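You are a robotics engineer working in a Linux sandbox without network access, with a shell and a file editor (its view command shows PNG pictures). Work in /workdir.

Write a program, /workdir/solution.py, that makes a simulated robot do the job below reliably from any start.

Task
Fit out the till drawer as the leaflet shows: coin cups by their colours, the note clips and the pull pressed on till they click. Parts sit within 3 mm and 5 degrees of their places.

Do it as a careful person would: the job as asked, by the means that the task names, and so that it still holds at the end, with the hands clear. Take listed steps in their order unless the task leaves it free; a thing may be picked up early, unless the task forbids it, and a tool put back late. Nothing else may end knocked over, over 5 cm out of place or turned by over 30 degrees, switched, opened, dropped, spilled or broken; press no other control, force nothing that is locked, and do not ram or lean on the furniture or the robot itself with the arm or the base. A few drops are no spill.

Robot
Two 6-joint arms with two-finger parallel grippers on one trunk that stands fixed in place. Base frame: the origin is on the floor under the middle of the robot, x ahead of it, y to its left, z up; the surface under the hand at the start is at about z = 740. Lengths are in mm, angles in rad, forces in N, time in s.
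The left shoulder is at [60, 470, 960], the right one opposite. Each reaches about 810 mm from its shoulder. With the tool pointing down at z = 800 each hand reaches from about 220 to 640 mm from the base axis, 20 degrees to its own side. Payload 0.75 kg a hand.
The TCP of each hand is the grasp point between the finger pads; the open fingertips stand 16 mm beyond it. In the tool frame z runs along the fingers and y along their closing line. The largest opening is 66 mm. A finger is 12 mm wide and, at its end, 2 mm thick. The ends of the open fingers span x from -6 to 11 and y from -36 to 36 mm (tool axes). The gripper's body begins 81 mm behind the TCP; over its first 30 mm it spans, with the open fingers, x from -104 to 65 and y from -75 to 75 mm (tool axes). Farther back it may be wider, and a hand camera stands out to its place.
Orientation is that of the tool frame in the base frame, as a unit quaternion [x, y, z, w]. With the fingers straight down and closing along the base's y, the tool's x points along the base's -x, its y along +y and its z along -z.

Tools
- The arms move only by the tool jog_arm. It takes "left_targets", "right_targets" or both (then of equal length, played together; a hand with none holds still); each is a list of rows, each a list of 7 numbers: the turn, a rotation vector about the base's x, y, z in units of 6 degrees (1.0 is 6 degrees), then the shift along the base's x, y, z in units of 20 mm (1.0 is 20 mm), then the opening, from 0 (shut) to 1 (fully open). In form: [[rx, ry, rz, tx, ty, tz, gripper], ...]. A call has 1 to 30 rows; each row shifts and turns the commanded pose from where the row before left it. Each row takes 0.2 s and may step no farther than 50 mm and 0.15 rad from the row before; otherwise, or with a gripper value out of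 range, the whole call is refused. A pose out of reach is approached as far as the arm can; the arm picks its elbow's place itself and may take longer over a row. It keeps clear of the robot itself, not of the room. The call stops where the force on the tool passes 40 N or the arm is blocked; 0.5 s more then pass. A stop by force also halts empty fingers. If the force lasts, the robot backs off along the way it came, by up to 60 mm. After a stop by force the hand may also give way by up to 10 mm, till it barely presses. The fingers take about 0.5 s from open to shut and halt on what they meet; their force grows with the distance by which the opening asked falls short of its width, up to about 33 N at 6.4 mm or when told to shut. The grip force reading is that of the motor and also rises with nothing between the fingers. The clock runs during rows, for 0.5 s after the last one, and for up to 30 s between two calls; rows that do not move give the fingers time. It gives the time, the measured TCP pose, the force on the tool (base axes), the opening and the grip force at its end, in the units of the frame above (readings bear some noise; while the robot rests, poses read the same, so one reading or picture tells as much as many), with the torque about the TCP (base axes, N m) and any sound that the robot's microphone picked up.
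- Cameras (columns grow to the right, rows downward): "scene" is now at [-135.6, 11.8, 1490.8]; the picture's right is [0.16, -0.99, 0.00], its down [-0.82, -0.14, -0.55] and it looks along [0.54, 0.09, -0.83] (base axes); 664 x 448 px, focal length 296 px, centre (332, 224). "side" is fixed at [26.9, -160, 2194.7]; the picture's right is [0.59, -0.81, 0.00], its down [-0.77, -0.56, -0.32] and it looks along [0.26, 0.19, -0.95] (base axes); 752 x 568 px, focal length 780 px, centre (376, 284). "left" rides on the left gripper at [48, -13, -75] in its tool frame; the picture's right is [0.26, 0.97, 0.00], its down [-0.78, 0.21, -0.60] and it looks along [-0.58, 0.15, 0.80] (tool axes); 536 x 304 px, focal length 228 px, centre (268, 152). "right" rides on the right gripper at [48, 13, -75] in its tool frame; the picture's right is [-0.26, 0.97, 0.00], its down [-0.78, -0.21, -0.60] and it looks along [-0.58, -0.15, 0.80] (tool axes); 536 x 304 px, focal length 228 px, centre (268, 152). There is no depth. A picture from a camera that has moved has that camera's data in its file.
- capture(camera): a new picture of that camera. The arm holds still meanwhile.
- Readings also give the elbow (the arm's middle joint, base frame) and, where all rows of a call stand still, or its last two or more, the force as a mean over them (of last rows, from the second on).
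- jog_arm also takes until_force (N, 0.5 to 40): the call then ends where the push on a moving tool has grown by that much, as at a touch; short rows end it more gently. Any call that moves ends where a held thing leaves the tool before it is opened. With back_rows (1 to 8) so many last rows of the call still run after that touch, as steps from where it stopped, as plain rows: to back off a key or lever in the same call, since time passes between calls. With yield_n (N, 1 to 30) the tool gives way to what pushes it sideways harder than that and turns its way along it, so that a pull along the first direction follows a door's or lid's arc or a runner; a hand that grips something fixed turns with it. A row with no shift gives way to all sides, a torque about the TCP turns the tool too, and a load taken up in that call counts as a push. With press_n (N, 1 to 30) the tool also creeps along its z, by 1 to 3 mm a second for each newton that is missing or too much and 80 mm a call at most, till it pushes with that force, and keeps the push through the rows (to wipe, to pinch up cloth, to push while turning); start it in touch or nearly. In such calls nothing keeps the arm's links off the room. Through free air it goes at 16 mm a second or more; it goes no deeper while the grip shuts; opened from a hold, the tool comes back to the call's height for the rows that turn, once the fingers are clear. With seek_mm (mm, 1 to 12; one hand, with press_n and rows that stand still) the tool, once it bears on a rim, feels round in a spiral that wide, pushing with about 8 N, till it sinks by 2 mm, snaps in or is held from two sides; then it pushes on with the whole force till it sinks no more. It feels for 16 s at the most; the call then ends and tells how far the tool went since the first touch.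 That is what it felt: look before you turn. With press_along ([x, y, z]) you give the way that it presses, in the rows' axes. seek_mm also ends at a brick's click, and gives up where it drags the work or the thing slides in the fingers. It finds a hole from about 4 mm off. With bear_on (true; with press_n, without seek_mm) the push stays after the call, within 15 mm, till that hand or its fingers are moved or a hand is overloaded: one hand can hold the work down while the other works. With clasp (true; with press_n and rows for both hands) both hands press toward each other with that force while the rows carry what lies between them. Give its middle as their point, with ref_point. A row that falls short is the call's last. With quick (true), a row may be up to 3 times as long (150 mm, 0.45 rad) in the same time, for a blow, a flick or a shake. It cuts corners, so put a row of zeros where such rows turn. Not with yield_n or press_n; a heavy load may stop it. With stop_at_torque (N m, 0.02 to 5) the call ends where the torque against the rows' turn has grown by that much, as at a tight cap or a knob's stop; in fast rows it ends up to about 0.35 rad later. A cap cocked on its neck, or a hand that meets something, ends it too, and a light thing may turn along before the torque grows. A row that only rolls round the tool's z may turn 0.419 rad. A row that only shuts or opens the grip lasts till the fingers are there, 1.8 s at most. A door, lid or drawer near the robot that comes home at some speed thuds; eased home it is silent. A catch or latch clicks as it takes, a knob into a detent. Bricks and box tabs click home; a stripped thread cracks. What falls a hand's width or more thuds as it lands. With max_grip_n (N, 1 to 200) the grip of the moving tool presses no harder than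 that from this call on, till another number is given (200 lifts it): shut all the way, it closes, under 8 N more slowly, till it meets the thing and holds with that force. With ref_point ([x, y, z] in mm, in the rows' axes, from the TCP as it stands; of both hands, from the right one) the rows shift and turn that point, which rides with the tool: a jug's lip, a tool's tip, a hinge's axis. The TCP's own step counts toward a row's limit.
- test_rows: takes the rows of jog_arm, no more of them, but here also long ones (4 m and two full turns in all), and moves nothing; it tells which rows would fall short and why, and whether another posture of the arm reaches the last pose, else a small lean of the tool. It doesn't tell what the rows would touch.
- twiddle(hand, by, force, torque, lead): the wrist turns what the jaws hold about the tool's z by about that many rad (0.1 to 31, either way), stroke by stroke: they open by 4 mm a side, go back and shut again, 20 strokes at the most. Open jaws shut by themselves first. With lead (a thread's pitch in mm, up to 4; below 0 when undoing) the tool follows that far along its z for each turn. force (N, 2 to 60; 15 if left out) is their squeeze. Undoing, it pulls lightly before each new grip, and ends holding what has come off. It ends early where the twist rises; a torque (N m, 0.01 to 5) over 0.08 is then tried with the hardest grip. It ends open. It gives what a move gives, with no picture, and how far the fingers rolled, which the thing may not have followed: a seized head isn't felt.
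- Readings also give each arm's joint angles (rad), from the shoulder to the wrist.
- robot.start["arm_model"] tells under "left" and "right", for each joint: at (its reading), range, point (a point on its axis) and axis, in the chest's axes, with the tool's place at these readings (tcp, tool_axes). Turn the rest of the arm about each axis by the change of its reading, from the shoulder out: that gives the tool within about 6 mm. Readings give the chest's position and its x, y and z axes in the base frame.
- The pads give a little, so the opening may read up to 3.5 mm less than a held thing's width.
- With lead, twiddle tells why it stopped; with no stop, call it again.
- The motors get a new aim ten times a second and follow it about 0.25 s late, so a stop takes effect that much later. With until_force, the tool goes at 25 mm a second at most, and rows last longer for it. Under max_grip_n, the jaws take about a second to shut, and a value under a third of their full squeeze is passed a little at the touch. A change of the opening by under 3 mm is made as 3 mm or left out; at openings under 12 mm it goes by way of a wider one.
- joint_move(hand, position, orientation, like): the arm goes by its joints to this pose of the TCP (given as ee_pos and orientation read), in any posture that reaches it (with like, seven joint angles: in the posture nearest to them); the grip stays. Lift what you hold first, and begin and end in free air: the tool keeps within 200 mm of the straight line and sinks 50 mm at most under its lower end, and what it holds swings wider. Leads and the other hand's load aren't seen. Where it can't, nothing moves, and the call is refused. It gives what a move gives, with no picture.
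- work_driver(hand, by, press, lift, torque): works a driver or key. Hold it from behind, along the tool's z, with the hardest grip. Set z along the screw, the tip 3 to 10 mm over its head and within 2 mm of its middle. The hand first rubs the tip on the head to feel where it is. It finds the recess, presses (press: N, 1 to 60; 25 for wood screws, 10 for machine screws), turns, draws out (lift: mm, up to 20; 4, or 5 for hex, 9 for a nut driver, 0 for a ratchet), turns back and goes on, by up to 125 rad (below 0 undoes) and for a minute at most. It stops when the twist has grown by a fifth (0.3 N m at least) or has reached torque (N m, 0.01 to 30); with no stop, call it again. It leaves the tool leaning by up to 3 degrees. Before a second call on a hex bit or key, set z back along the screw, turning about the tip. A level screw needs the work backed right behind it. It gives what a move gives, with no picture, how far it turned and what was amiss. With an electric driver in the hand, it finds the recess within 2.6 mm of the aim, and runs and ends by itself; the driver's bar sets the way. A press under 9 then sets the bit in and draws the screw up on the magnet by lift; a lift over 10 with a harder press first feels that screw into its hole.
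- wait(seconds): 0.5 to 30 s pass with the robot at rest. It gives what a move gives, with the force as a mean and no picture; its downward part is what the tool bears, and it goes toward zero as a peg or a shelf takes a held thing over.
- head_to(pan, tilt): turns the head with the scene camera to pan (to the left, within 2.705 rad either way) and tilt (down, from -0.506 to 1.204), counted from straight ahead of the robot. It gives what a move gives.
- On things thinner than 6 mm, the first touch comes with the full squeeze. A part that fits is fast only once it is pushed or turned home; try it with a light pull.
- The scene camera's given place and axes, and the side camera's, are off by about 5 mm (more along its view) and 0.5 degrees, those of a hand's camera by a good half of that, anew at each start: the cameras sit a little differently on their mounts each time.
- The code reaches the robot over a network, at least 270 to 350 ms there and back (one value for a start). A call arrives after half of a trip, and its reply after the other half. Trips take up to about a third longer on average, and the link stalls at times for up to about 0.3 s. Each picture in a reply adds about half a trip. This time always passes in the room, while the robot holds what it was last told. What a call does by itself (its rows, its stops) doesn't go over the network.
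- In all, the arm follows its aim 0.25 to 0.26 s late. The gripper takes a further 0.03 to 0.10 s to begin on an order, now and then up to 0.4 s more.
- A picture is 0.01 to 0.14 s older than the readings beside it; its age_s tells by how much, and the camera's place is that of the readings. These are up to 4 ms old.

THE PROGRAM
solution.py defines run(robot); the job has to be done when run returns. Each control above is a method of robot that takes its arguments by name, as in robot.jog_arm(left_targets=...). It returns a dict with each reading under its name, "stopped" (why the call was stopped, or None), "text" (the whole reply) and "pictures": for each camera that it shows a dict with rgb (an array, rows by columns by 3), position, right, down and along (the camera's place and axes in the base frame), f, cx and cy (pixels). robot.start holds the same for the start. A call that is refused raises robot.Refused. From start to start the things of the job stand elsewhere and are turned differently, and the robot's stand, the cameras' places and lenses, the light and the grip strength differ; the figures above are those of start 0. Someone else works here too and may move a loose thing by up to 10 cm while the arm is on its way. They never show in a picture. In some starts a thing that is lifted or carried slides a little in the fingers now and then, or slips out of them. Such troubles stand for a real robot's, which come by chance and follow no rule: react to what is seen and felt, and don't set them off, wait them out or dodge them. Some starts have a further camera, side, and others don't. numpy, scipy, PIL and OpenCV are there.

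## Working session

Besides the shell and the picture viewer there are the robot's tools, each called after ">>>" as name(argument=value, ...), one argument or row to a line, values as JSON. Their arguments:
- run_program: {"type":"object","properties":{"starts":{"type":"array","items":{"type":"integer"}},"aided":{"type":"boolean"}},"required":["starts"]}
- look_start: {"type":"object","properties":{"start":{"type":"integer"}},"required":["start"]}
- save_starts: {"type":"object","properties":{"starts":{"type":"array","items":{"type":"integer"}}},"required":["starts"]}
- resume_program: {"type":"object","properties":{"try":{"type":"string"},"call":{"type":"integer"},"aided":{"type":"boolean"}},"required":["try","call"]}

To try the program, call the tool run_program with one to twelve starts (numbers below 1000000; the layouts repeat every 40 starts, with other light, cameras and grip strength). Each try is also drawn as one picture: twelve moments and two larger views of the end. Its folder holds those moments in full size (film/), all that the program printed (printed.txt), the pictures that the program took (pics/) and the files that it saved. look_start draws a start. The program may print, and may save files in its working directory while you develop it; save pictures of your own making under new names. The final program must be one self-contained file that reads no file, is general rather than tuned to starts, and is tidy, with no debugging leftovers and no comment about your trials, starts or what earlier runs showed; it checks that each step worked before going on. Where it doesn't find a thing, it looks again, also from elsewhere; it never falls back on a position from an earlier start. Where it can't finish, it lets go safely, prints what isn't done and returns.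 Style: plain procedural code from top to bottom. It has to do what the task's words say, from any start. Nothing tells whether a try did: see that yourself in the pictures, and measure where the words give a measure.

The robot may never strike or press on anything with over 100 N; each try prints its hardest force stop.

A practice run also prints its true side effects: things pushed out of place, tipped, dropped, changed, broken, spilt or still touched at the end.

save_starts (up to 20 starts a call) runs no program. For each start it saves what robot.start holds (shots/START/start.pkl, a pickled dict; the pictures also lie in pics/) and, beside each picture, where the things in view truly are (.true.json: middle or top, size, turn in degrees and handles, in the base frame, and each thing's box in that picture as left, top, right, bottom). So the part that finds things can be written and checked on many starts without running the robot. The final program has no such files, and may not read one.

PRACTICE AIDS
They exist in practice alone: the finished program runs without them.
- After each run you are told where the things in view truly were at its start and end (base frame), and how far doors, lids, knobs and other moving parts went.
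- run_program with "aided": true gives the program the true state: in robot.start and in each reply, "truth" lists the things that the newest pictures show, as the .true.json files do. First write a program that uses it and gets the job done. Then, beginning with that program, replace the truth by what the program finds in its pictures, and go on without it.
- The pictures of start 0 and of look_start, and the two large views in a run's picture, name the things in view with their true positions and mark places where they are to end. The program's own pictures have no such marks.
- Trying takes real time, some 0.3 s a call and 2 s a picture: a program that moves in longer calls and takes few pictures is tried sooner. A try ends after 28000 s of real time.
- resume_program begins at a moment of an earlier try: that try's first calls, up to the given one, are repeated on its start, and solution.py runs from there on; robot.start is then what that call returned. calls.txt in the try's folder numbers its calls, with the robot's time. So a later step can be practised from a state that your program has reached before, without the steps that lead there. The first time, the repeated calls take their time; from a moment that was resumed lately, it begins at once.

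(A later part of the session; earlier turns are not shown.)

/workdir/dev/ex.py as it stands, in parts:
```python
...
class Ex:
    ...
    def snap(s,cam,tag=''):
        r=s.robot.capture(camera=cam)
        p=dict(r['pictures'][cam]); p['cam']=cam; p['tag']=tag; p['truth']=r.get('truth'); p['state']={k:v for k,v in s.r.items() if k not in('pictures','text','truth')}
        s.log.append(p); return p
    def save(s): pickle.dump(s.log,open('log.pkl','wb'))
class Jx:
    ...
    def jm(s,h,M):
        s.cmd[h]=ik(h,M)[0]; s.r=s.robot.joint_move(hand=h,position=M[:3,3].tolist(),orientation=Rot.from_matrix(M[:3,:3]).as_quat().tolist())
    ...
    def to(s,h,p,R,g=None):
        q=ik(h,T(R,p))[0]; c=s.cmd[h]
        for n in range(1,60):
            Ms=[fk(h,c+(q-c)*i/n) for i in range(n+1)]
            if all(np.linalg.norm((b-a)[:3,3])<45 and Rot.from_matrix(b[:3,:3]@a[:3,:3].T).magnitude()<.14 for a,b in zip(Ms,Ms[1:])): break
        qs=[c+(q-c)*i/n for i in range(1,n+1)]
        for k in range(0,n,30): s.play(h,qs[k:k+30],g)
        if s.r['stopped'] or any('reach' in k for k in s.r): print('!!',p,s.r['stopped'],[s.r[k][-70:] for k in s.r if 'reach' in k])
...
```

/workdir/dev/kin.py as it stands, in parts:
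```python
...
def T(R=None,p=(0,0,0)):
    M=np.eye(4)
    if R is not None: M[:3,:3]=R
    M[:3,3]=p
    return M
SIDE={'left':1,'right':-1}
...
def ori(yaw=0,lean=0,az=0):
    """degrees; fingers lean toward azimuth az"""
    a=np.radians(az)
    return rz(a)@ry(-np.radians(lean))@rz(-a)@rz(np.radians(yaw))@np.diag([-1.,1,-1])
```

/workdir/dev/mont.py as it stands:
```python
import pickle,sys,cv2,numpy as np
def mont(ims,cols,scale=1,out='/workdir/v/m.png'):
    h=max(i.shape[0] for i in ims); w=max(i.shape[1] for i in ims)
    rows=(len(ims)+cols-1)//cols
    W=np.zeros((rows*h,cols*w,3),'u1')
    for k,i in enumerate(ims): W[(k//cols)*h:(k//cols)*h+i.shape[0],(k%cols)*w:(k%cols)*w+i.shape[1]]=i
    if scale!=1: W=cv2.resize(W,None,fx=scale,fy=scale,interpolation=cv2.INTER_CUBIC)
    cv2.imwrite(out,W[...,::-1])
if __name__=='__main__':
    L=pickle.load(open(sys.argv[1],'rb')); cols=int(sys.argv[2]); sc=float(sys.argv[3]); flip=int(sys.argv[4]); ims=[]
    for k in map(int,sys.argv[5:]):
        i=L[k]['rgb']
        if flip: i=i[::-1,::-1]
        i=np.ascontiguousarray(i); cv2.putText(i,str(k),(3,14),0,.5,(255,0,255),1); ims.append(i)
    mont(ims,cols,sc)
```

View /workdir/v/m.png

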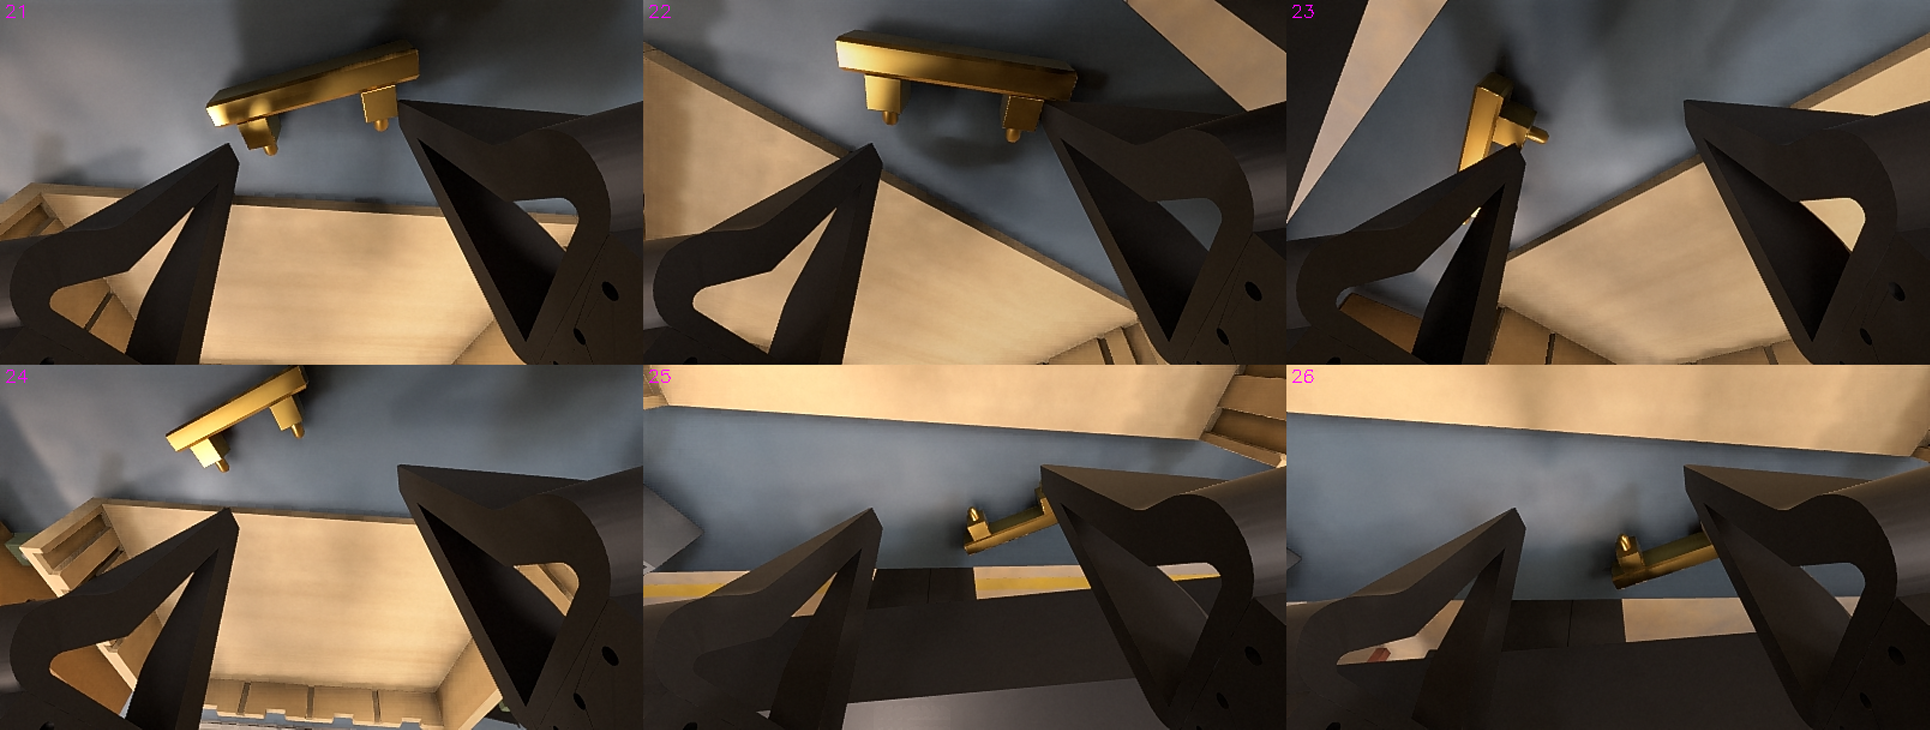

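```bash
cd /workdir/dev; python - <<'E'
import pickle,cv2,numpy as np
from mont import mont
L=pickle.load(open('../runs/008_start61/log.pkl','rb'))
L2=pickle.load(open('../runs/005_start21/log.pkl','rb'))
ims=[]
for k,p in [(k,L[k]) for k in range(34,39)]+[(k,L2[k]) for k in range(22,30)][:7]:
    i=p['rgb'].astype(float); i=np.clip((i/np.percentile(i,97))**.6*240,0,255).astype('u1'); i=np.ascontiguousarray(i); cv2.putText(i,str(k),(3,14),0,.5,(255,0,255),1); ims.append(i)
mont(ims,3,1.2)
E
```

```text
(no output)
```

View /workdir/v/m.png

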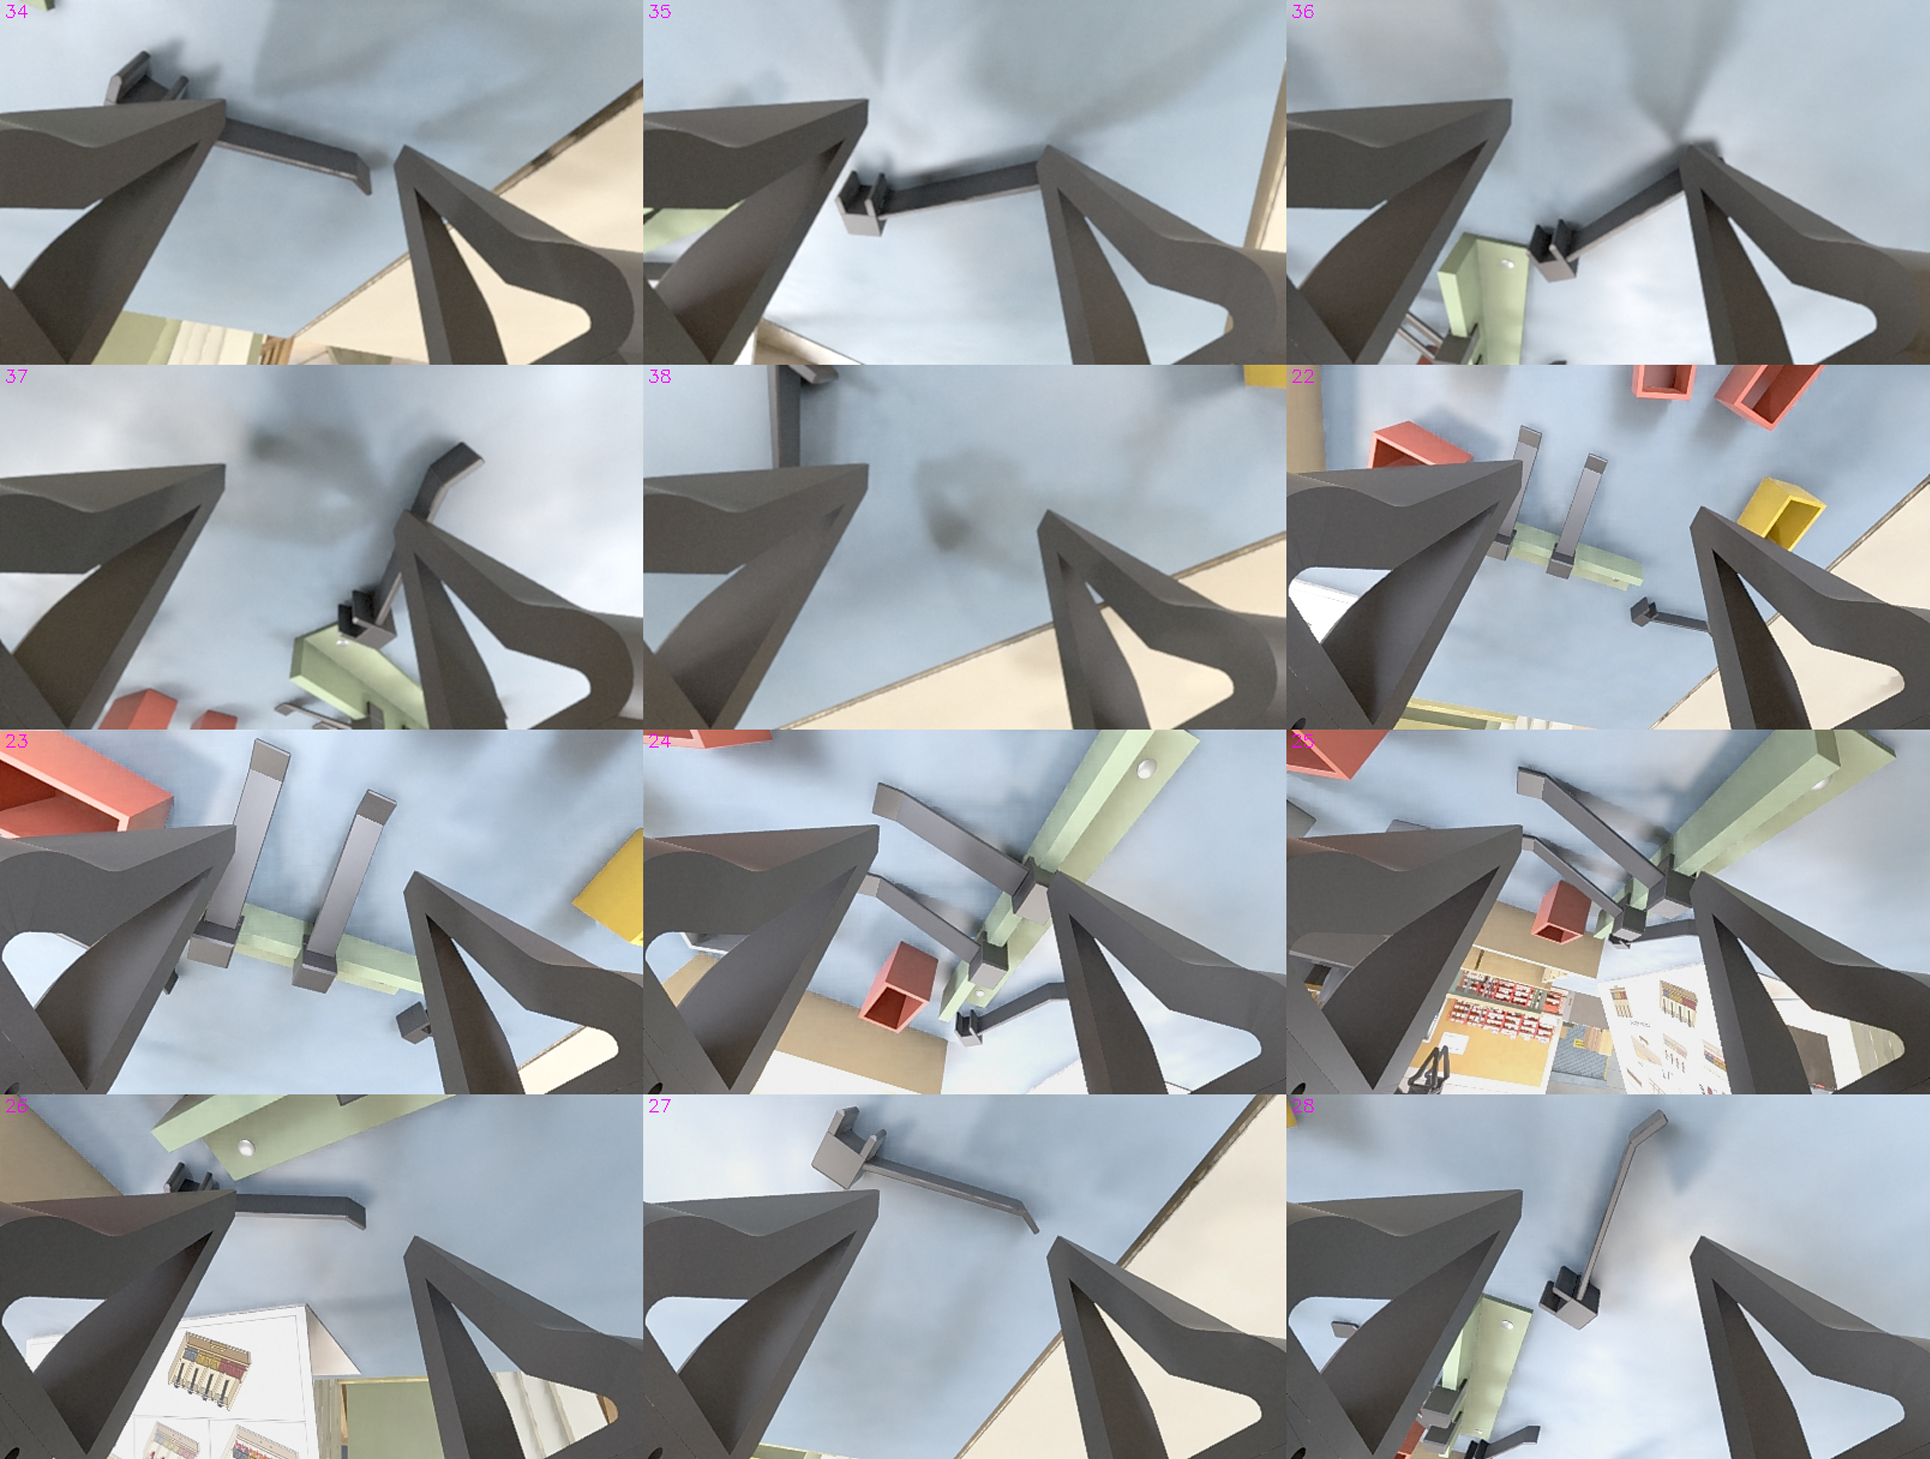

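```bash
cd /workdir; cat > solution.py <<'E'
import sys; sys.path.insert(0,'/workdir/dev')
from ex import *
def run(robot):
    e=Jx(robot)
    for h in SIDE: e.jm(h,T(ori(30*SIDE[h]),[330,560*SIDE[h],1000]))
    e.r=robot.head_to(pan=0.05,tilt=0.93); e.snap('scene','scene')
    for h in SIDE:
        s=SIDE[h]
        for p,R in [([330,200,930],ori(-35*s)),([300,60,900],ori(20*s,12,-60*s)),([400,170,880],ori(-95*s)),([280,120,870],ori(-10*s,-20,-10*s)),([430,150,900],ori(-160*s,25,-30*s)),
                    ([300,300,950],ori(0,-25,0)),([420,330,930],ori(0,-15,0)),([300,470,950],ori(0,-25,0)),([450,480,930],ori(0,-15,0)),([420,330,930],ori(-170*s,15,0))]:
            e.to(h,[p[0],p[1]*s,p[2]],R); e.snap(h,'survey')
        e.to(h,[330,560*s,1000],ori(30*s))
    if robot.start['right_ee_pos'][0]%1<.35:
        e.to('right',[300,-170,1000],ori(90,45,90))
        for g in(1,0):
          for R,p in [(ori(0),[300,40,1010]),(ori(-45),[300,60,1010]),(ori(-90),[300,60,1010]),(ori(-135),[300,60,1010]),(ori(-180),[300,40,1010]),(ori(90),[300,40,1010]),(ori(-90,60,-90),[300,0,1050]),(ori(0,60,-90),[300,0,1050])][::1 if g else -1]:
            e.to('left',p,R,g); e.snap('right','gripper')
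    e.save()
E
python - <<'E'
import pickle
print([(s,round(pickle.load(open(f'/workdir/shots/{s}/start.pkl','rb'))['right_ee_pos'][0]%1,1)) for s in range(12)])
E
```

```text
[(0, 0.0), (1, 0.9), (2, 0.2), (3, 0.4), (4, 0.8), (5, 0.6), (6, 0.3), (7, 0.9), (8, 0.2), (9, 0.4), (10, 0.5), (11, 0.3)]
```

>>> run_program(
  starts=[42,50,55,56,58,64,66,73],
  aided=true,
)

```text
start 42: the program ran to its end; ended at 94 s after 46 calls; force stops 0; side effects: none; picture: runs/009_start42/film.png
truly, at the start (base frame, mm): till drawer box middle [483.0, -128.0, 767.0], turned 167.0 degrees; long divider middle [403.0, -369.0, 757.0], turned -5.0 degrees; long divider middle [400.0, -407.0, 757.0], turned -5.0 degrees; short divider middle [397.0, -445.0, 757.0], turned -5.0 degrees; short divider middle [394.0, -483.0, 757.0], turned -5.0 degrees; short divider middle [391.0, -521.0, 757.0], turned -5.0 degrees; oak front middle [407.0, -327.0, 767.0], turned 175.0 degrees; coin cup middle [385.0, 243.0, 760.0], turned -85.0 degrees; coin cup middle [356.0, 325.0, 760.0], turned -4.0 degrees; coin cup middle [423.0, 53.0, 760.0], turned 62.0 degrees; coin cup middle [320.0, 165.0, 760.0], turned -104.0 degrees; coin cup middle [436.0, 377.0, 760.0], turned -80.0 degrees; coin cup middle [292.0, 301.0, 760.0], turned 32.0 degrees; coin cup middle [322.0, 95.0, 760.0], turned -76.0 degrees; coin cup middle [474.0, 207.0, 760.0], turned -159.0 degrees; brass pull middle [283.0, -28.0, 748.0], turned -83.0 degrees
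truly, at the end (base frame, mm): till drawer box middle [483.0, -128.0, 767.0], turned 167.0 degrees; long divider middle [403.0, -369.0, 757.0], turned -5.0 degrees; long divider middle [400.0, -407.0, 757.0], turned -5.0 degrees; short divider middle [397.0, -445.0, 757.0], turned -5.0 degrees; short divider middle [394.0, -483.0, 757.0], turned -5.0 degrees; short divider middle [391.0, -521.0, 757.0], turned -5.0 degrees; oak front middle [407.0, -327.0, 767.0], turned 175.0 degrees; coin cup middle [385.0, 243.0, 760.0], turned -85.0 degrees; coin cup middle [356.0, 325.0, 760.0], turned -4.0 degrees; coin cup middle [423.0, 53.0, 760.0], turned 62.0 degrees; coin cup middle [320.0, 165.0, 760.0], turned -104.0 degrees; coin cup middle [436.0, 377.0, 760.0], turned -80.0 degrees; coin cup middle [292.0, 301.0, 760.0], turned 32.0 degrees; coin cup middle [322.0, 95.0, 760.0], turned -76.0 degrees; coin cup middle [474.0, 207.0, 760.0], turned -159.0 degrees; brass pull middle [283.0, -28.0, 748.0], turned -83.0 degrees

start 50: the program ran to its end; ended at 165 s after 81 calls; force stops 0; side effects: none; picture: runs/009_start50/film.png
truly, at the start (base frame, mm): till drawer box middle [481.0, -107.0, 767.0], turned -16.0 degrees; long divider middle [390.0, -330.0, 757.0], turned -5.0 degrees; long divider middle [386.0, -368.0, 757.0], turned -5.0 degrees; short divider middle [383.0, -406.0, 757.0], turned -5.0 degrees; short divider middle [395.0, -445.0, 757.0], turned -5.0 degrees; short divider middle [376.0, -481.0, 757.0], turned -5.0 degrees; oak front middle [394.0, -287.0, 767.0], turned 175.0 degrees; coin cup middle [392.0, 320.0, 760.0], turned -120.0 degrees; coin cup middle [320.0, 463.0, 760.0], turned 90.0 degrees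; coin cup middle [454.0, 95.0, 760.0], turned 17.0 degrees; coin cup middle [383.0, 112.0, 760.0], turned -122.0 degrees; coin cup middle [396.0, 425.0, 760.0], turned 75.0 degrees; coin cup middle [308.0, 223.0, 760.0], turned -64.0 degrees; coin cup middle [282.0, 132.0, 760.0], turned -134.0 degrees; coin cup middle [424.0, 208.0, 760.0], turned -112.0 degrees; brass pull middle [274.0, 30.0, 748.0], turned -76.0 degrees
truly, at the end (base frame, mm): till drawer box middle [481.0, -107.0, 767.0], turned -16.0 degrees; long divider middle [390.0, -330.0, 757.0], turned -5.0 degrees; long divider middle [386.0, -368.0, 757.0], turned -5.0 degrees; short divider middle [383.0, -406.0, 757.0], turned -5.0 degrees; short divider middle [395.0, -445.0, 757.0], turned -5.0 degrees; short divider middle [376.0, -481.0, 757.0], turned -5.0 degrees; oak front middle [394.0, -287.0, 767.0], turned 175.0 degrees; coin cup middle [392.0, 320.0, 760.0], turned -120.0 degrees; coin cup middle [320.0, 463.0, 760.0], turned 90.0 degrees; coin cup middle [454.0, 95.0, 760.0], turned 17.0 degrees; coin cup middle [383.0, 112.0, 760.0], turned -122.0 degrees; coin cup middle [396.0, 425.0, 760.0], turned 75.0 degrees; coin cup middle [308.0, 223.0, 760.0], turned -64.0 degrees; coin cup middle [282.0, 132.0, 760.0], turned -134.0 degrees; coin cup middle [424.0, 208.0, 760.0], turned -112.0 degrees; brass pull middle [274.0, 30.0, 748.0], turned -76.0 degrees

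start 55: the program ran to its end; ended at 93 s after 46 calls; force stops 0; side effects: none; picture: runs/009_start55/film.png
truly, at the start (base frame, mm): till drawer box middle [537.0, 59.0, 767.0], turned 92.0 degrees; long divider middle [502.0, -206.0, 757.0], turned 6.0 degrees; long divider middle [506.0, -244.0, 757.0], turned 6.0 degrees; short divider middle [510.0, -282.0, 757.0], turned 6.0 degrees; short divider middle [514.0, -320.0, 757.0], turned 6.0 degrees; short divider middle [518.0, -357.0, 757.0], turned 6.0 degrees; oak front middle [504.0, -163.0, 767.0], turned -174.0 degrees; coin cup middle [383.0, 397.0, 760.0], turned -125.0 degrees; coin cup middle [426.0, 561.0, 760.0], turned 179.0 degrees; coin cup middle [424.0, 272.0, 760.0], turned -92.0 degrees; coin cup middle [311.0, 318.0, 760.0], turned -81.0 degrees; coin cup middle [336.0, 486.0, 760.0], turned 141.0 degrees; coin cup middle [289.0, 403.0, 760.0], turned 48.0 degrees; coin cup middle [353.0, 174.0, 760.0], turned -114.0 degrees; coin cup middle [398.0, 336.0, 760.0], turned -80.0 degrees; brass pull middle [319.0, 34.0, 748.0], turned -80.0 degrees
truly, at the end (base frame, mm): till drawer box middle [537.0, 59.0, 767.0], turned 92.0 degrees; long divider middle [502.0, -206.0, 757.0], turned 6.0 degrees; long divider middle [506.0, -244.0, 757.0], turned 6.0 degrees; short divider middle [510.0, -282.0, 757.0], turned 6.0 degrees; short divider middle [514.0, -320.0, 757.0], turned 6.0 degrees; short divider middle [518.0, -357.0, 757.0], turned 6.0 degrees; oak front middle [504.0, -163.0, 767.0], turned -174.0 degrees; coin cup middle [383.0, 397.0, 760.0], turned -125.0 degrees; coin cup middle [426.0, 561.0, 760.0], turned 179.0 degrees; coin cup middle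 [424.0, 272.0, 760.0], turned -92.0 degrees; coin cup middle [311.0, 318.0, 760.0], turned -81.0 degrees; coin cup middle [336.0, 486.0, 760.0], turned 141.0 degrees; coin cup middle [289.0, 403.0, 760.0], turned 48.0 degrees; coin cup middle [353.0, 174.0, 760.0], turned -114.0 degrees; coin cup middle [398.0, 336.0, 760.0], turned -80.0 degrees; brass pull middle [319.0, 34.0, 748.0], turned -80.0 degrees

start 56: the program ran to its end; ended at 168 s after 81 calls; force stops 0; side effects: none; picture: runs/009_start56/film.png
truly, at the start (base frame, mm): till drawer box middle [483.0, -105.0, 767.0], turned -6.0 degrees; long divider middle [393.0, -364.0, 757.0], turned -6.0 degrees; long divider middle [387.0, -402.0, 757.0], turned -6.0 degrees; short divider middle [385.0, -440.0, 757.0], turned -6.0 degrees; short divider middle [381.0, -477.0, 757.0], turned -6.0 degrees; short divider middle [377.0, -515.0, 757.0], turned -6.0 degrees; oak front middle [397.0, -265.0, 763.0], turned 178.0 degrees; coin cup middle [449.0, 267.0, 760.0], turned -99.0 degrees; coin cup middle [461.0, 351.0, 760.0], turned 80.0 degrees; coin cup middle [437.0, 65.0, 760.0], turned -95.0 degrees; coin cup middle [307.0, 174.0, 760.0], turned -115.0 degrees; coin cup middle [368.0, 392.0, 760.0], turned 162.0 degrees; coin cup middle [342.0, 246.0, 760.0], turned -103.0 degrees; coin cup middle [309.0, 108.0, 760.0], turned 79.0 degrees; coin cup middle [519.0, 53.0, 760.0], turned 81.0 degrees; brass pull middle [288.0, -61.0, 748.0], turned -81.0 degrees
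truly, at the end (base frame, mm): till drawer box middle [483.0, -105.0, 767.0], turned -6.0 degrees; long divider middle [393.0, -364.0, 757.0], turned -6.0 degrees; long divider middle [387.0, -402.0, 757.0], turned -6.0 degrees; short divider middle [385.0, -440.0, 757.0], turned -6.0 degrees; short divider middle [381.0, -477.0, 757.0], turned -6.0 degrees; short divider middle [377.0, -515.0, 757.0], turned -6.0 degrees; oak front middle [397.0, -265.0, 763.0], turned 178.0 degrees; coin cup middle [449.0, 267.0, 760.0], turned -99.0 degrees; coin cup middle [461.0, 351.0, 760.0], turned 80.0 degrees; coin cup middle [437.0, 65.0, 760.0], turned -95.0 degrees; coin cup middle [307.0, 174.0, 760.0], turned -115.0 degrees; coin cup middle [368.0, 392.0, 760.0], turned 162.0 degrees; coin cup middle [342.0, 246.0, 760.0], turned -103.0 degrees; coin cup middle [309.0, 108.0, 760.0], turned 79.0 degrees; coin cup middle [519.0, 53.0, 760.0], turned 81.0 degrees; brass pull middle [288.0, -61.0, 748.0], turned -81.0 degrees

start 58: the program ran to its end; ended at 98 s after 46 calls; force stops 0; side effects: none; picture: runs/009_start58/film.png
truly, at the start (base frame, mm): till drawer box middle [457.0, -137.0, 767.0], turned 169.0 degrees; long divider middle [375.0, -381.0, 757.0], turned -6.0 degrees; long divider middle [386.0, -420.0, 757.0], turned -5.0 degrees; short divider middle [368.0, -456.0, 757.0], turned -6.0 degrees; short divider middle [364.0, -494.0, 757.0], turned -6.0 degrees; short divider middle [361.0, -532.0, 757.0], turned -6.0 degrees; oak front middle [421.0, -290.0, 763.0], turned 174.0 degrees; coin cup middle [416.0, 218.0, 760.0], turned -104.0 degrees; coin cup middle [320.0, 341.0, 760.0], turned -127.0 degrees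; coin cup middle [395.0, 58.0, 760.0], turned 6.0 degrees; coin cup middle [276.0, 152.0, 760.0], turned -82.0 degrees; coin cup middle [480.0, 359.0, 760.0], turned 171.0 degrees; coin cup middle [293.0, 244.0, 760.0], turned -155.0 degrees; coin cup middle [320.0, 55.0, 760.0], turned 94.0 degrees; coin cup middle [371.0, 157.0, 760.0], turned -99.0 degrees; brass pull middle [245.0, -63.0, 748.0], turned -92.0 degrees
truly, at the end (base frame, mm): till drawer box middle [457.0, -137.0, 767.0], turned 169.0 degrees; long divider middle [375.0, -381.0, 757.0], turned -6.0 degrees; long divider middle [386.0, -420.0, 757.0], turned -5.0 degrees; short divider middle [368.0, -456.0, 757.0], turned -6.0 degrees; short divider middle [364.0, -494.0, 757.0], turned -6.0 degrees; short divider middle [361.0, -532.0, 757.0], turned -6.0 degrees; oak front middle [421.0, -290.0, 763.0], turned 174.0 degrees; coin cup middle [416.0, 218.0, 760.0], turned -104.0 degrees; coin cup middle [320.0, 341.0, 760.0], turned -127.0 degrees; coin cup middle [395.0, 58.0, 760.0], turned 6.0 degrees; coin cup middle [276.0, 152.0, 760.0], turned -82.0 degrees; coin cup middle [480.0, 359.0, 760.0], turned 171.0 degrees; coin cup middle [293.0, 244.0, 760.0], turned -155.0 degrees; coin cup middle [320.0, 55.0, 760.0], turned 94.0 degrees; coin cup middle [371.0, 157.0, 760.0], turned -99.0 degrees; brass pull middle [245.0, -63.0, 748.0], turned -92.0 degrees

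start 64: the program ran to its end; ended at 96 s after 46 calls; force stops 0; side effects: none; picture: runs/009_start64/film.png
truly, at the start (base frame, mm): till drawer box middle [589.0, -18.0, 767.0], turned 93.0 degrees; long divider middle [537.0, -274.0, 757.0], turned 4.0 degrees; long divider middle [540.0, -312.0, 757.0], turned 4.0 degrees; short divider middle [543.0, -350.0, 757.0], turned 4.0 degrees; short divider middle [546.0, -388.0, 757.0], turned 4.0 degrees; short divider middle [549.0, -426.0, 757.0], turned 4.0 degrees; oak front middle [528.0, -232.0, 767.0], turned -176.0 degrees; coin cup middle [479.0, 322.0, 760.0], turned -64.0 degrees; coin cup middle [379.0, 400.0, 760.0], turned 62.0 degrees; coin cup middle [436.0, 158.0, 760.0], turned -85.0 degrees; coin cup middle [355.0, 191.0, 760.0], turned 67.0 degrees; coin cup middle [479.0, 425.0, 760.0], turned -89.0 degrees; coin cup middle [348.0, 315.0, 760.0], turned -92.0 degrees; coin cup middle [401.0, 82.0, 760.0], turned 90.0 degrees; coin cup middle [396.0, 256.0, 760.0], turned -81.0 degrees; brass pull middle [370.0, -135.0, 748.0], turned -81.0 degrees
truly, at the end (base frame, mm): till drawer box middle [589.0, -18.0, 767.0], turned 93.0 degrees; long divider middle [537.0, -274.0, 757.0], turned 4.0 degrees; long divider middle [540.0, -312.0, 757.0], turned 4.0 degrees; short divider middle [543.0, -350.0, 757.0], turned 4.0 degrees; short divider middle [546.0, -388.0, 757.0], turned 4.0 degrees; short divider middle [549.0, -426.0, 757.0], turned 4.0 degrees; oak front middle [528.0, -232.0, 767.0], turned -176.0 degrees; coin cup middle [479.0, 322.0, 760.0], turned -64.0 degrees; coin cup middle [379.0, 400.0, 760.0], turned 62.0 degrees; coin cup middle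 [436.0, 158.0, 760.0], turned -85.0 degrees; coin cup middle [355.0, 191.0, 760.0], turned 67.0 degrees; coin cup middle [479.0, 425.0, 760.0], turned -89.0 degrees; coin cup middle [348.0, 315.0, 760.0], turned -92.0 degrees; coin cup middle [401.0, 82.0, 760.0], turned 90.0 degrees; coin cup middle [396.0, 256.0, 760.0], turned -81.0 degrees; brass pull middle [370.0, -135.0, 748.0], turned -81.0 degrees

start 66: the program ran to its end; ended at 166 s after 81 calls; force stops 0; side effects: none; picture: runs/009_start66/film.png
truly, at the start (base frame, mm): till drawer box middle [529.0, 10.0, 767.0], turned 5.0 degrees; long divider middle [460.0, -272.0, 757.0], turned 0.0 degrees; long divider middle [463.0, -310.0, 757.0], turned 0.0 degrees; short divider middle [460.0, -348.0, 757.0], turned 0.0 degrees; short divider middle [460.0, -386.0, 757.0], turned 0.0 degrees; short divider middle [460.0, -424.0, 757.0], turned 0.0 degrees; oak front middle [497.0, -177.0, 763.0], turned 177.0 degrees; coin cup middle [444.0, 350.0, 760.0], turned -152.0 degrees; coin cup middle [303.0, 454.0, 760.0], turned 117.0 degrees; coin cup middle [420.0, 206.0, 760.0], turned -105.0 degrees; coin cup middle [319.0, 260.0, 760.0], turned -95.0 degrees; coin cup middle [401.0, 421.0, 760.0], turned 62.0 degrees; coin cup middle [357.0, 321.0, 760.0], turned -100.0 degrees; coin cup middle [339.0, 203.0, 760.0], turned -77.0 degrees; coin cup middle [427.0, 274.0, 760.0], turned 97.0 degrees; brass pull middle [318.0, -57.0, 748.0], turned -108.0 degrees
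truly, at the end (base frame, mm): till drawer box middle [529.0, 10.0, 767.0], turned 5.0 degrees; long divider middle [460.0, -272.0, 757.0], turned 0.0 degrees; long divider middle [463.0, -310.0, 757.0], turned 0.0 degrees; short divider middle [460.0, -348.0, 757.0], turned 0.0 degrees; short divider middle [460.0, -386.0, 757.0], turned 0.0 degrees; short divider middle [460.0, -424.0, 757.0], turned 0.0 degrees; oak front middle [497.0, -177.0, 763.0], turned 177.0 degrees; coin cup middle [444.0, 350.0, 760.0], turned -152.0 degrees; coin cup middle [303.0, 454.0, 760.0], turned 117.0 degrees; coin cup middle [420.0, 206.0, 760.0], turned -105.0 degrees; coin cup middle [319.0, 260.0, 760.0], turned -95.0 degrees; coin cup middle [401.0, 421.0, 760.0], turned 62.0 degrees; coin cup middle [357.0, 321.0, 760.0], turned -100.0 degrees; coin cup middle [339.0, 203.0, 760.0], turned -77.0 degrees; coin cup middle [427.0, 274.0, 760.0], turned 97.0 degrees; brass pull middle [318.0, -57.0, 748.0], turned -108.0 degrees

start 73: the program ran to its end; ended at 92 s after 46 calls; force stops 0; side effects: none; picture: runs/009_start73/film.png
truly, at the start (base frame, mm): till drawer box middle [613.0, -66.0, 767.0], turned 102.0 degrees; long divider middle [539.0, -322.0, 757.0], turned 0.0 degrees; long divider middle [539.0, -360.0, 757.0], turned 0.0 degrees; short divider middle [548.0, -398.0, 757.0], turned 0.0 degrees; short divider middle [539.0, -436.0, 757.0], turned 0.0 degrees; short divider middle [539.0, -474.0, 757.0], turned 0.0 degrees; oak front middle [539.0, -279.0, 767.0], turned -180.0 degrees; coin cup middle [528.0, 287.0, 760.0], turned 122.0 degrees; coin cup middle [427.0, 381.0, 760.0], turned 91.0 degrees; coin cup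 middle [502.0, 151.0, 760.0], turned -94.0 degrees; coin cup middle [399.0, 192.0, 760.0], turned -78.0 degrees; coin cup middle [513.0, 421.0, 760.0], turned 139.0 degrees; coin cup middle [397.0, 288.0, 760.0], turned -58.0 degrees; coin cup middle [405.0, 16.0, 760.0], turned 116.0 degrees; coin cup middle [394.0, 134.0, 760.0], turned -105.0 degrees; brass pull middle [421.0, -71.0, 748.0], turned -99.0 degrees
truly, at the end (base frame, mm): till drawer box middle [613.0, -66.0, 767.0], turned 102.0 degrees; long divider middle [539.0, -322.0, 757.0], turned 0.0 degrees; long divider middle [539.0, -360.0, 757.0], turned 0.0 degrees; short divider middle [548.0, -398.0, 757.0], turned 0.0 degrees; short divider middle [539.0, -436.0, 757.0], turned 0.0 degrees; short divider middle [539.0, -474.0, 757.0], turned 0.0 degrees; oak front middle [539.0, -279.0, 767.0], turned -180.0 degrees; coin cup middle [528.0, 287.0, 760.0], turned 122.0 degrees; coin cup middle [427.0, 381.0, 760.0], turned 91.0 degrees; coin cup middle [502.0, 151.0, 760.0], turned -94.0 degrees; coin cup middle [399.0, 192.0, 760.0], turned -78.0 degrees; coin cup middle [513.0, 421.0, 760.0], turned 139.0 degrees; coin cup middle [397.0, 288.0, 760.0], turned -58.0 degrees; coin cup middle [405.0, 16.0, 760.0], turned 116.0 degrees; coin cup middle [394.0, 134.0, 760.0], turned -105.0 degrees; brass pull middle [421.0, -71.0, 748.0], turned -99.0 degrees
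```

```bash
cd /workdir/dev
python - <<'E'
import pickle,cv2,numpy as np
from mont import mont
ims=[pickle.load(open(f'../runs/009_start{s}/log.pkl','rb'))[0]['rgb'][20:330] for s in (42,50,55,56,58,64,66,73)]
mont(ims,2,1.3)
L=pickle.load(open('../runs/009_start50/log.pkl','rb'))
mont([np.clip((p['rgb']/255.)**.6*255,0,255).astype('u1') for p in L[21:]],4,.9,'/workdir/v/m2.png')
E
```

```text
(no output)
```

View /workdir/v/m.png

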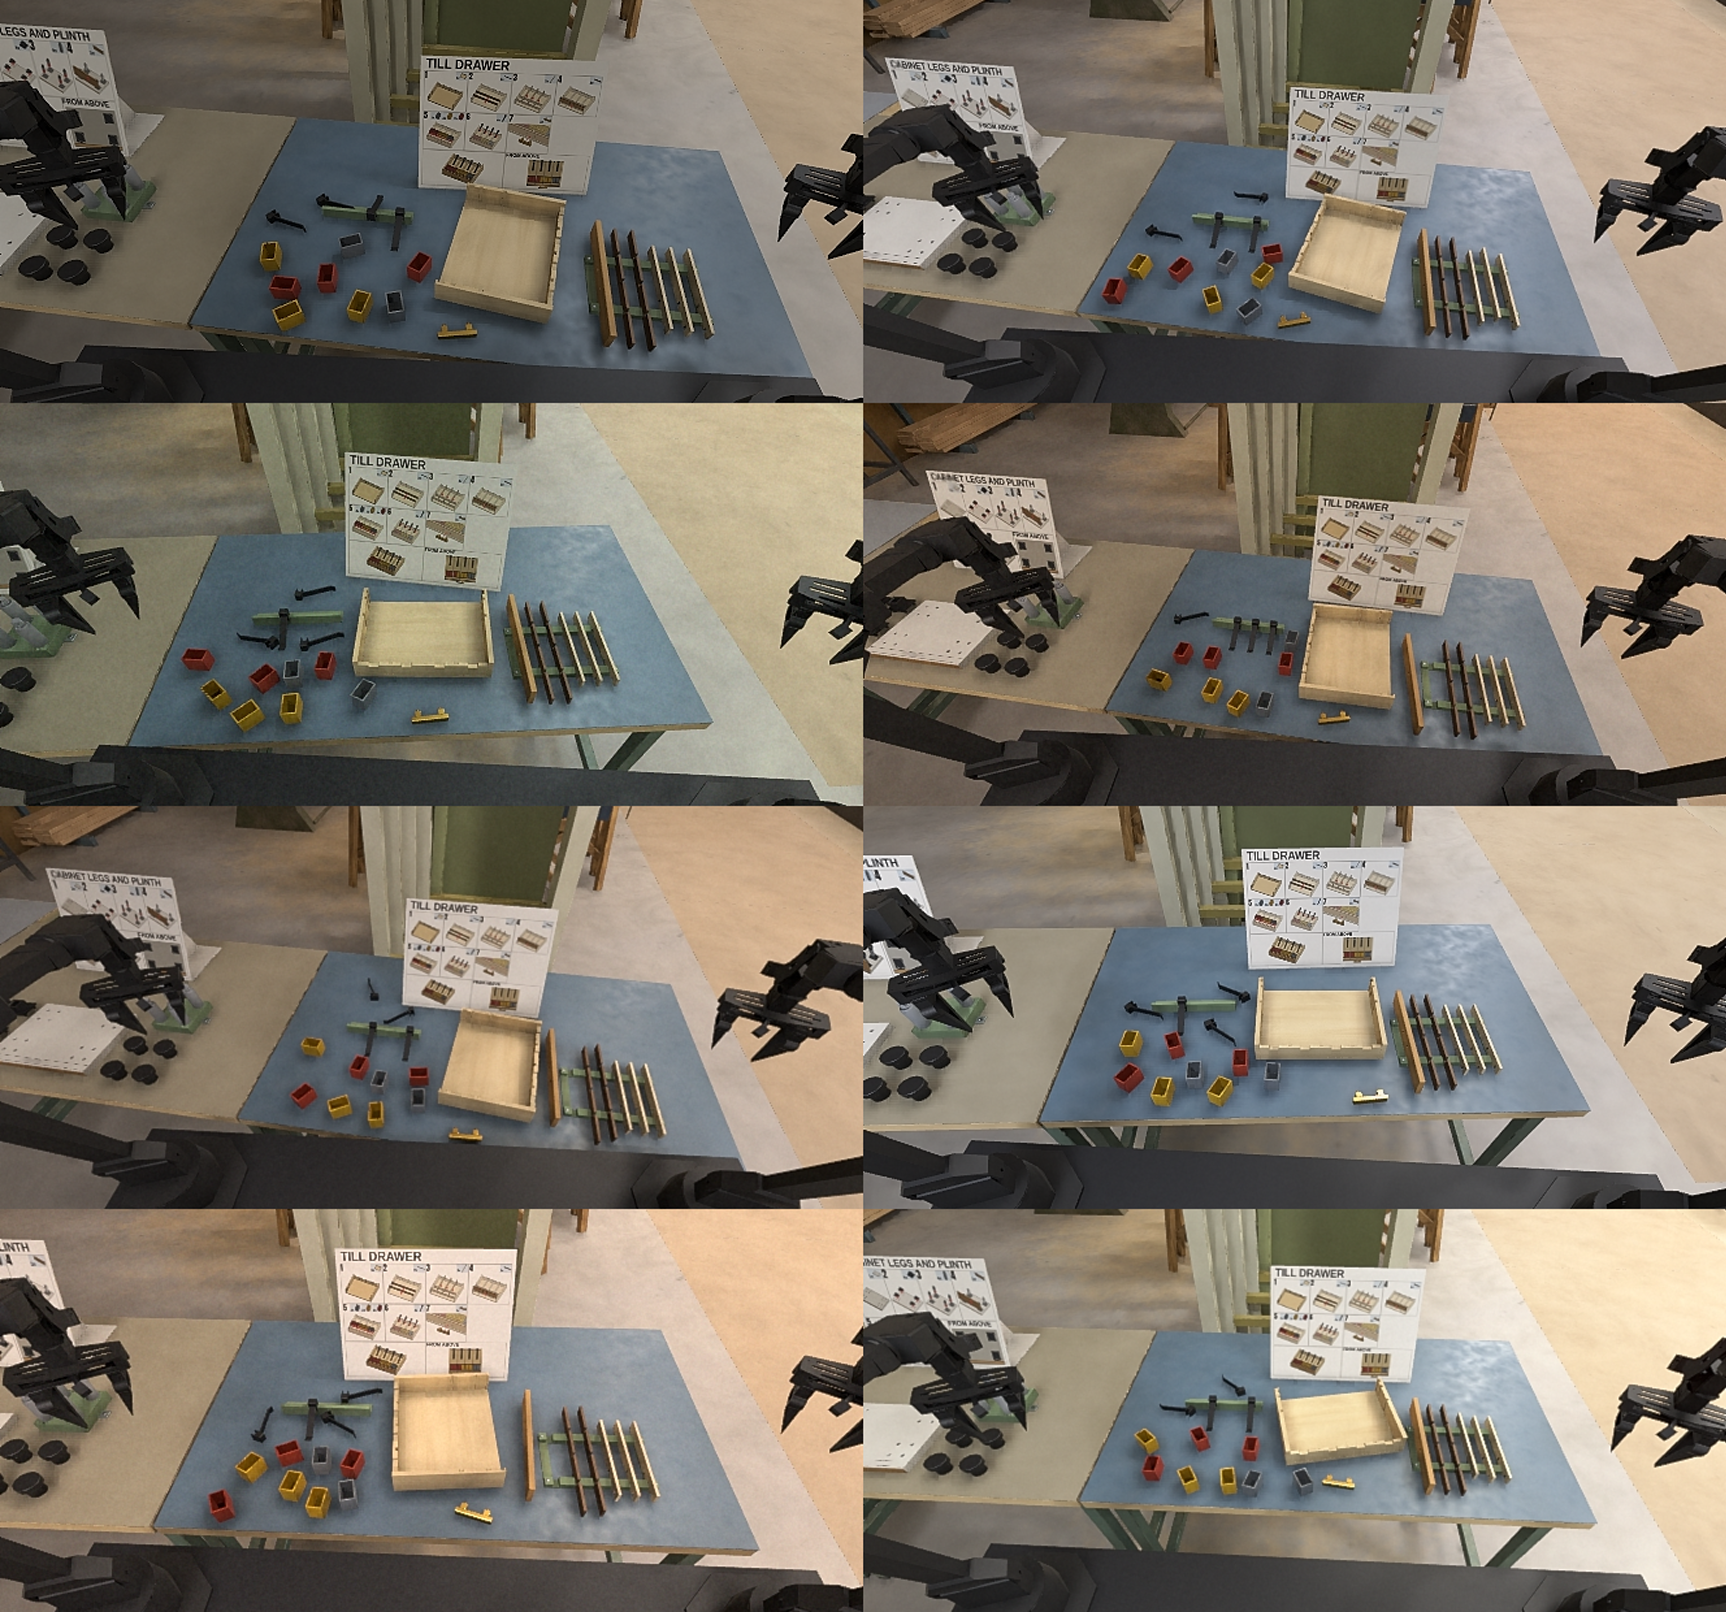

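View /workdir/v/m2.png

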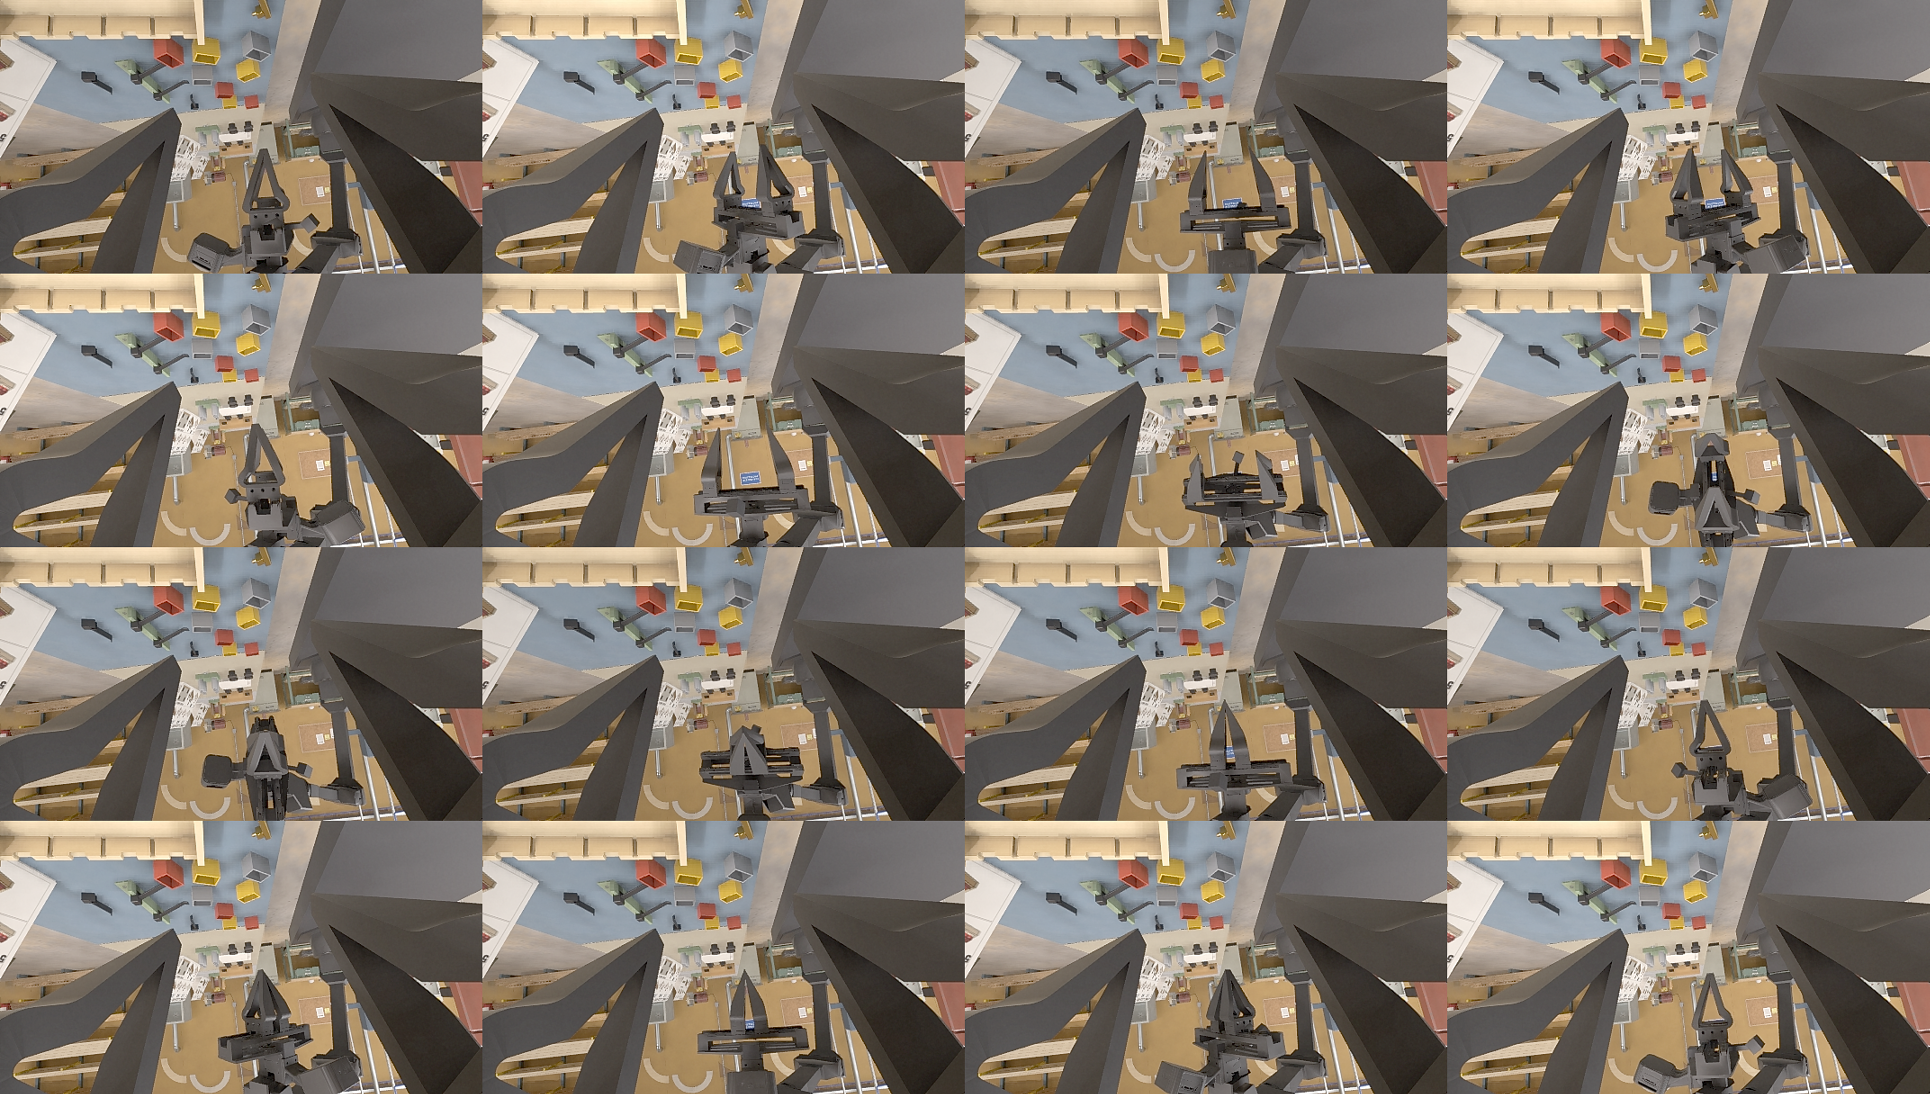

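```bash
cd /workdir/dev; python - <<'E'
import pickle,cv2,numpy as np
from mont import mont
L=pickle.load(open('../runs/006_start14/log.pkl','rb'))
F=[(k,p) for k,p in enumerate(L) if p['tag'].startswith('finger')]
print([(k,p['cam'],p['state'][p['cam']+'_width']) for k,p in F])
g=lambda i:np.clip((i/np.percentile(i,97))**.45*255,0,255).astype('u1')
R=[p for k,p in F if p['cam']=='right']
mont([g(R[i]['rgb']) for i in (0,2,4,6)],2,1.7)
L=pickle.load(open('../runs/009_start50/log.pkl','rb'))
mont([g(L[21+i]['rgb'])[140:304,200:400] for i in (0,2,5,10,11,13)],3,3,'/workdir/v/m2.png')
E
```

```text
[(53, 'right', 66.0), (54, 'right', 53.0), (55, 'right', 40.0), (56, 'right', 26.0), (57, 'right', 17.0), (58, 'right', 6.0), (59, 'right', 0.0), (83, 'left', 66.0), (84, 'left', 53.0), (85, 'left', 40.0), (86, 'left', 26.0), (87, 'left', 17.0), (88, 'left', 6.0), (89, 'left', 0.0)]
```

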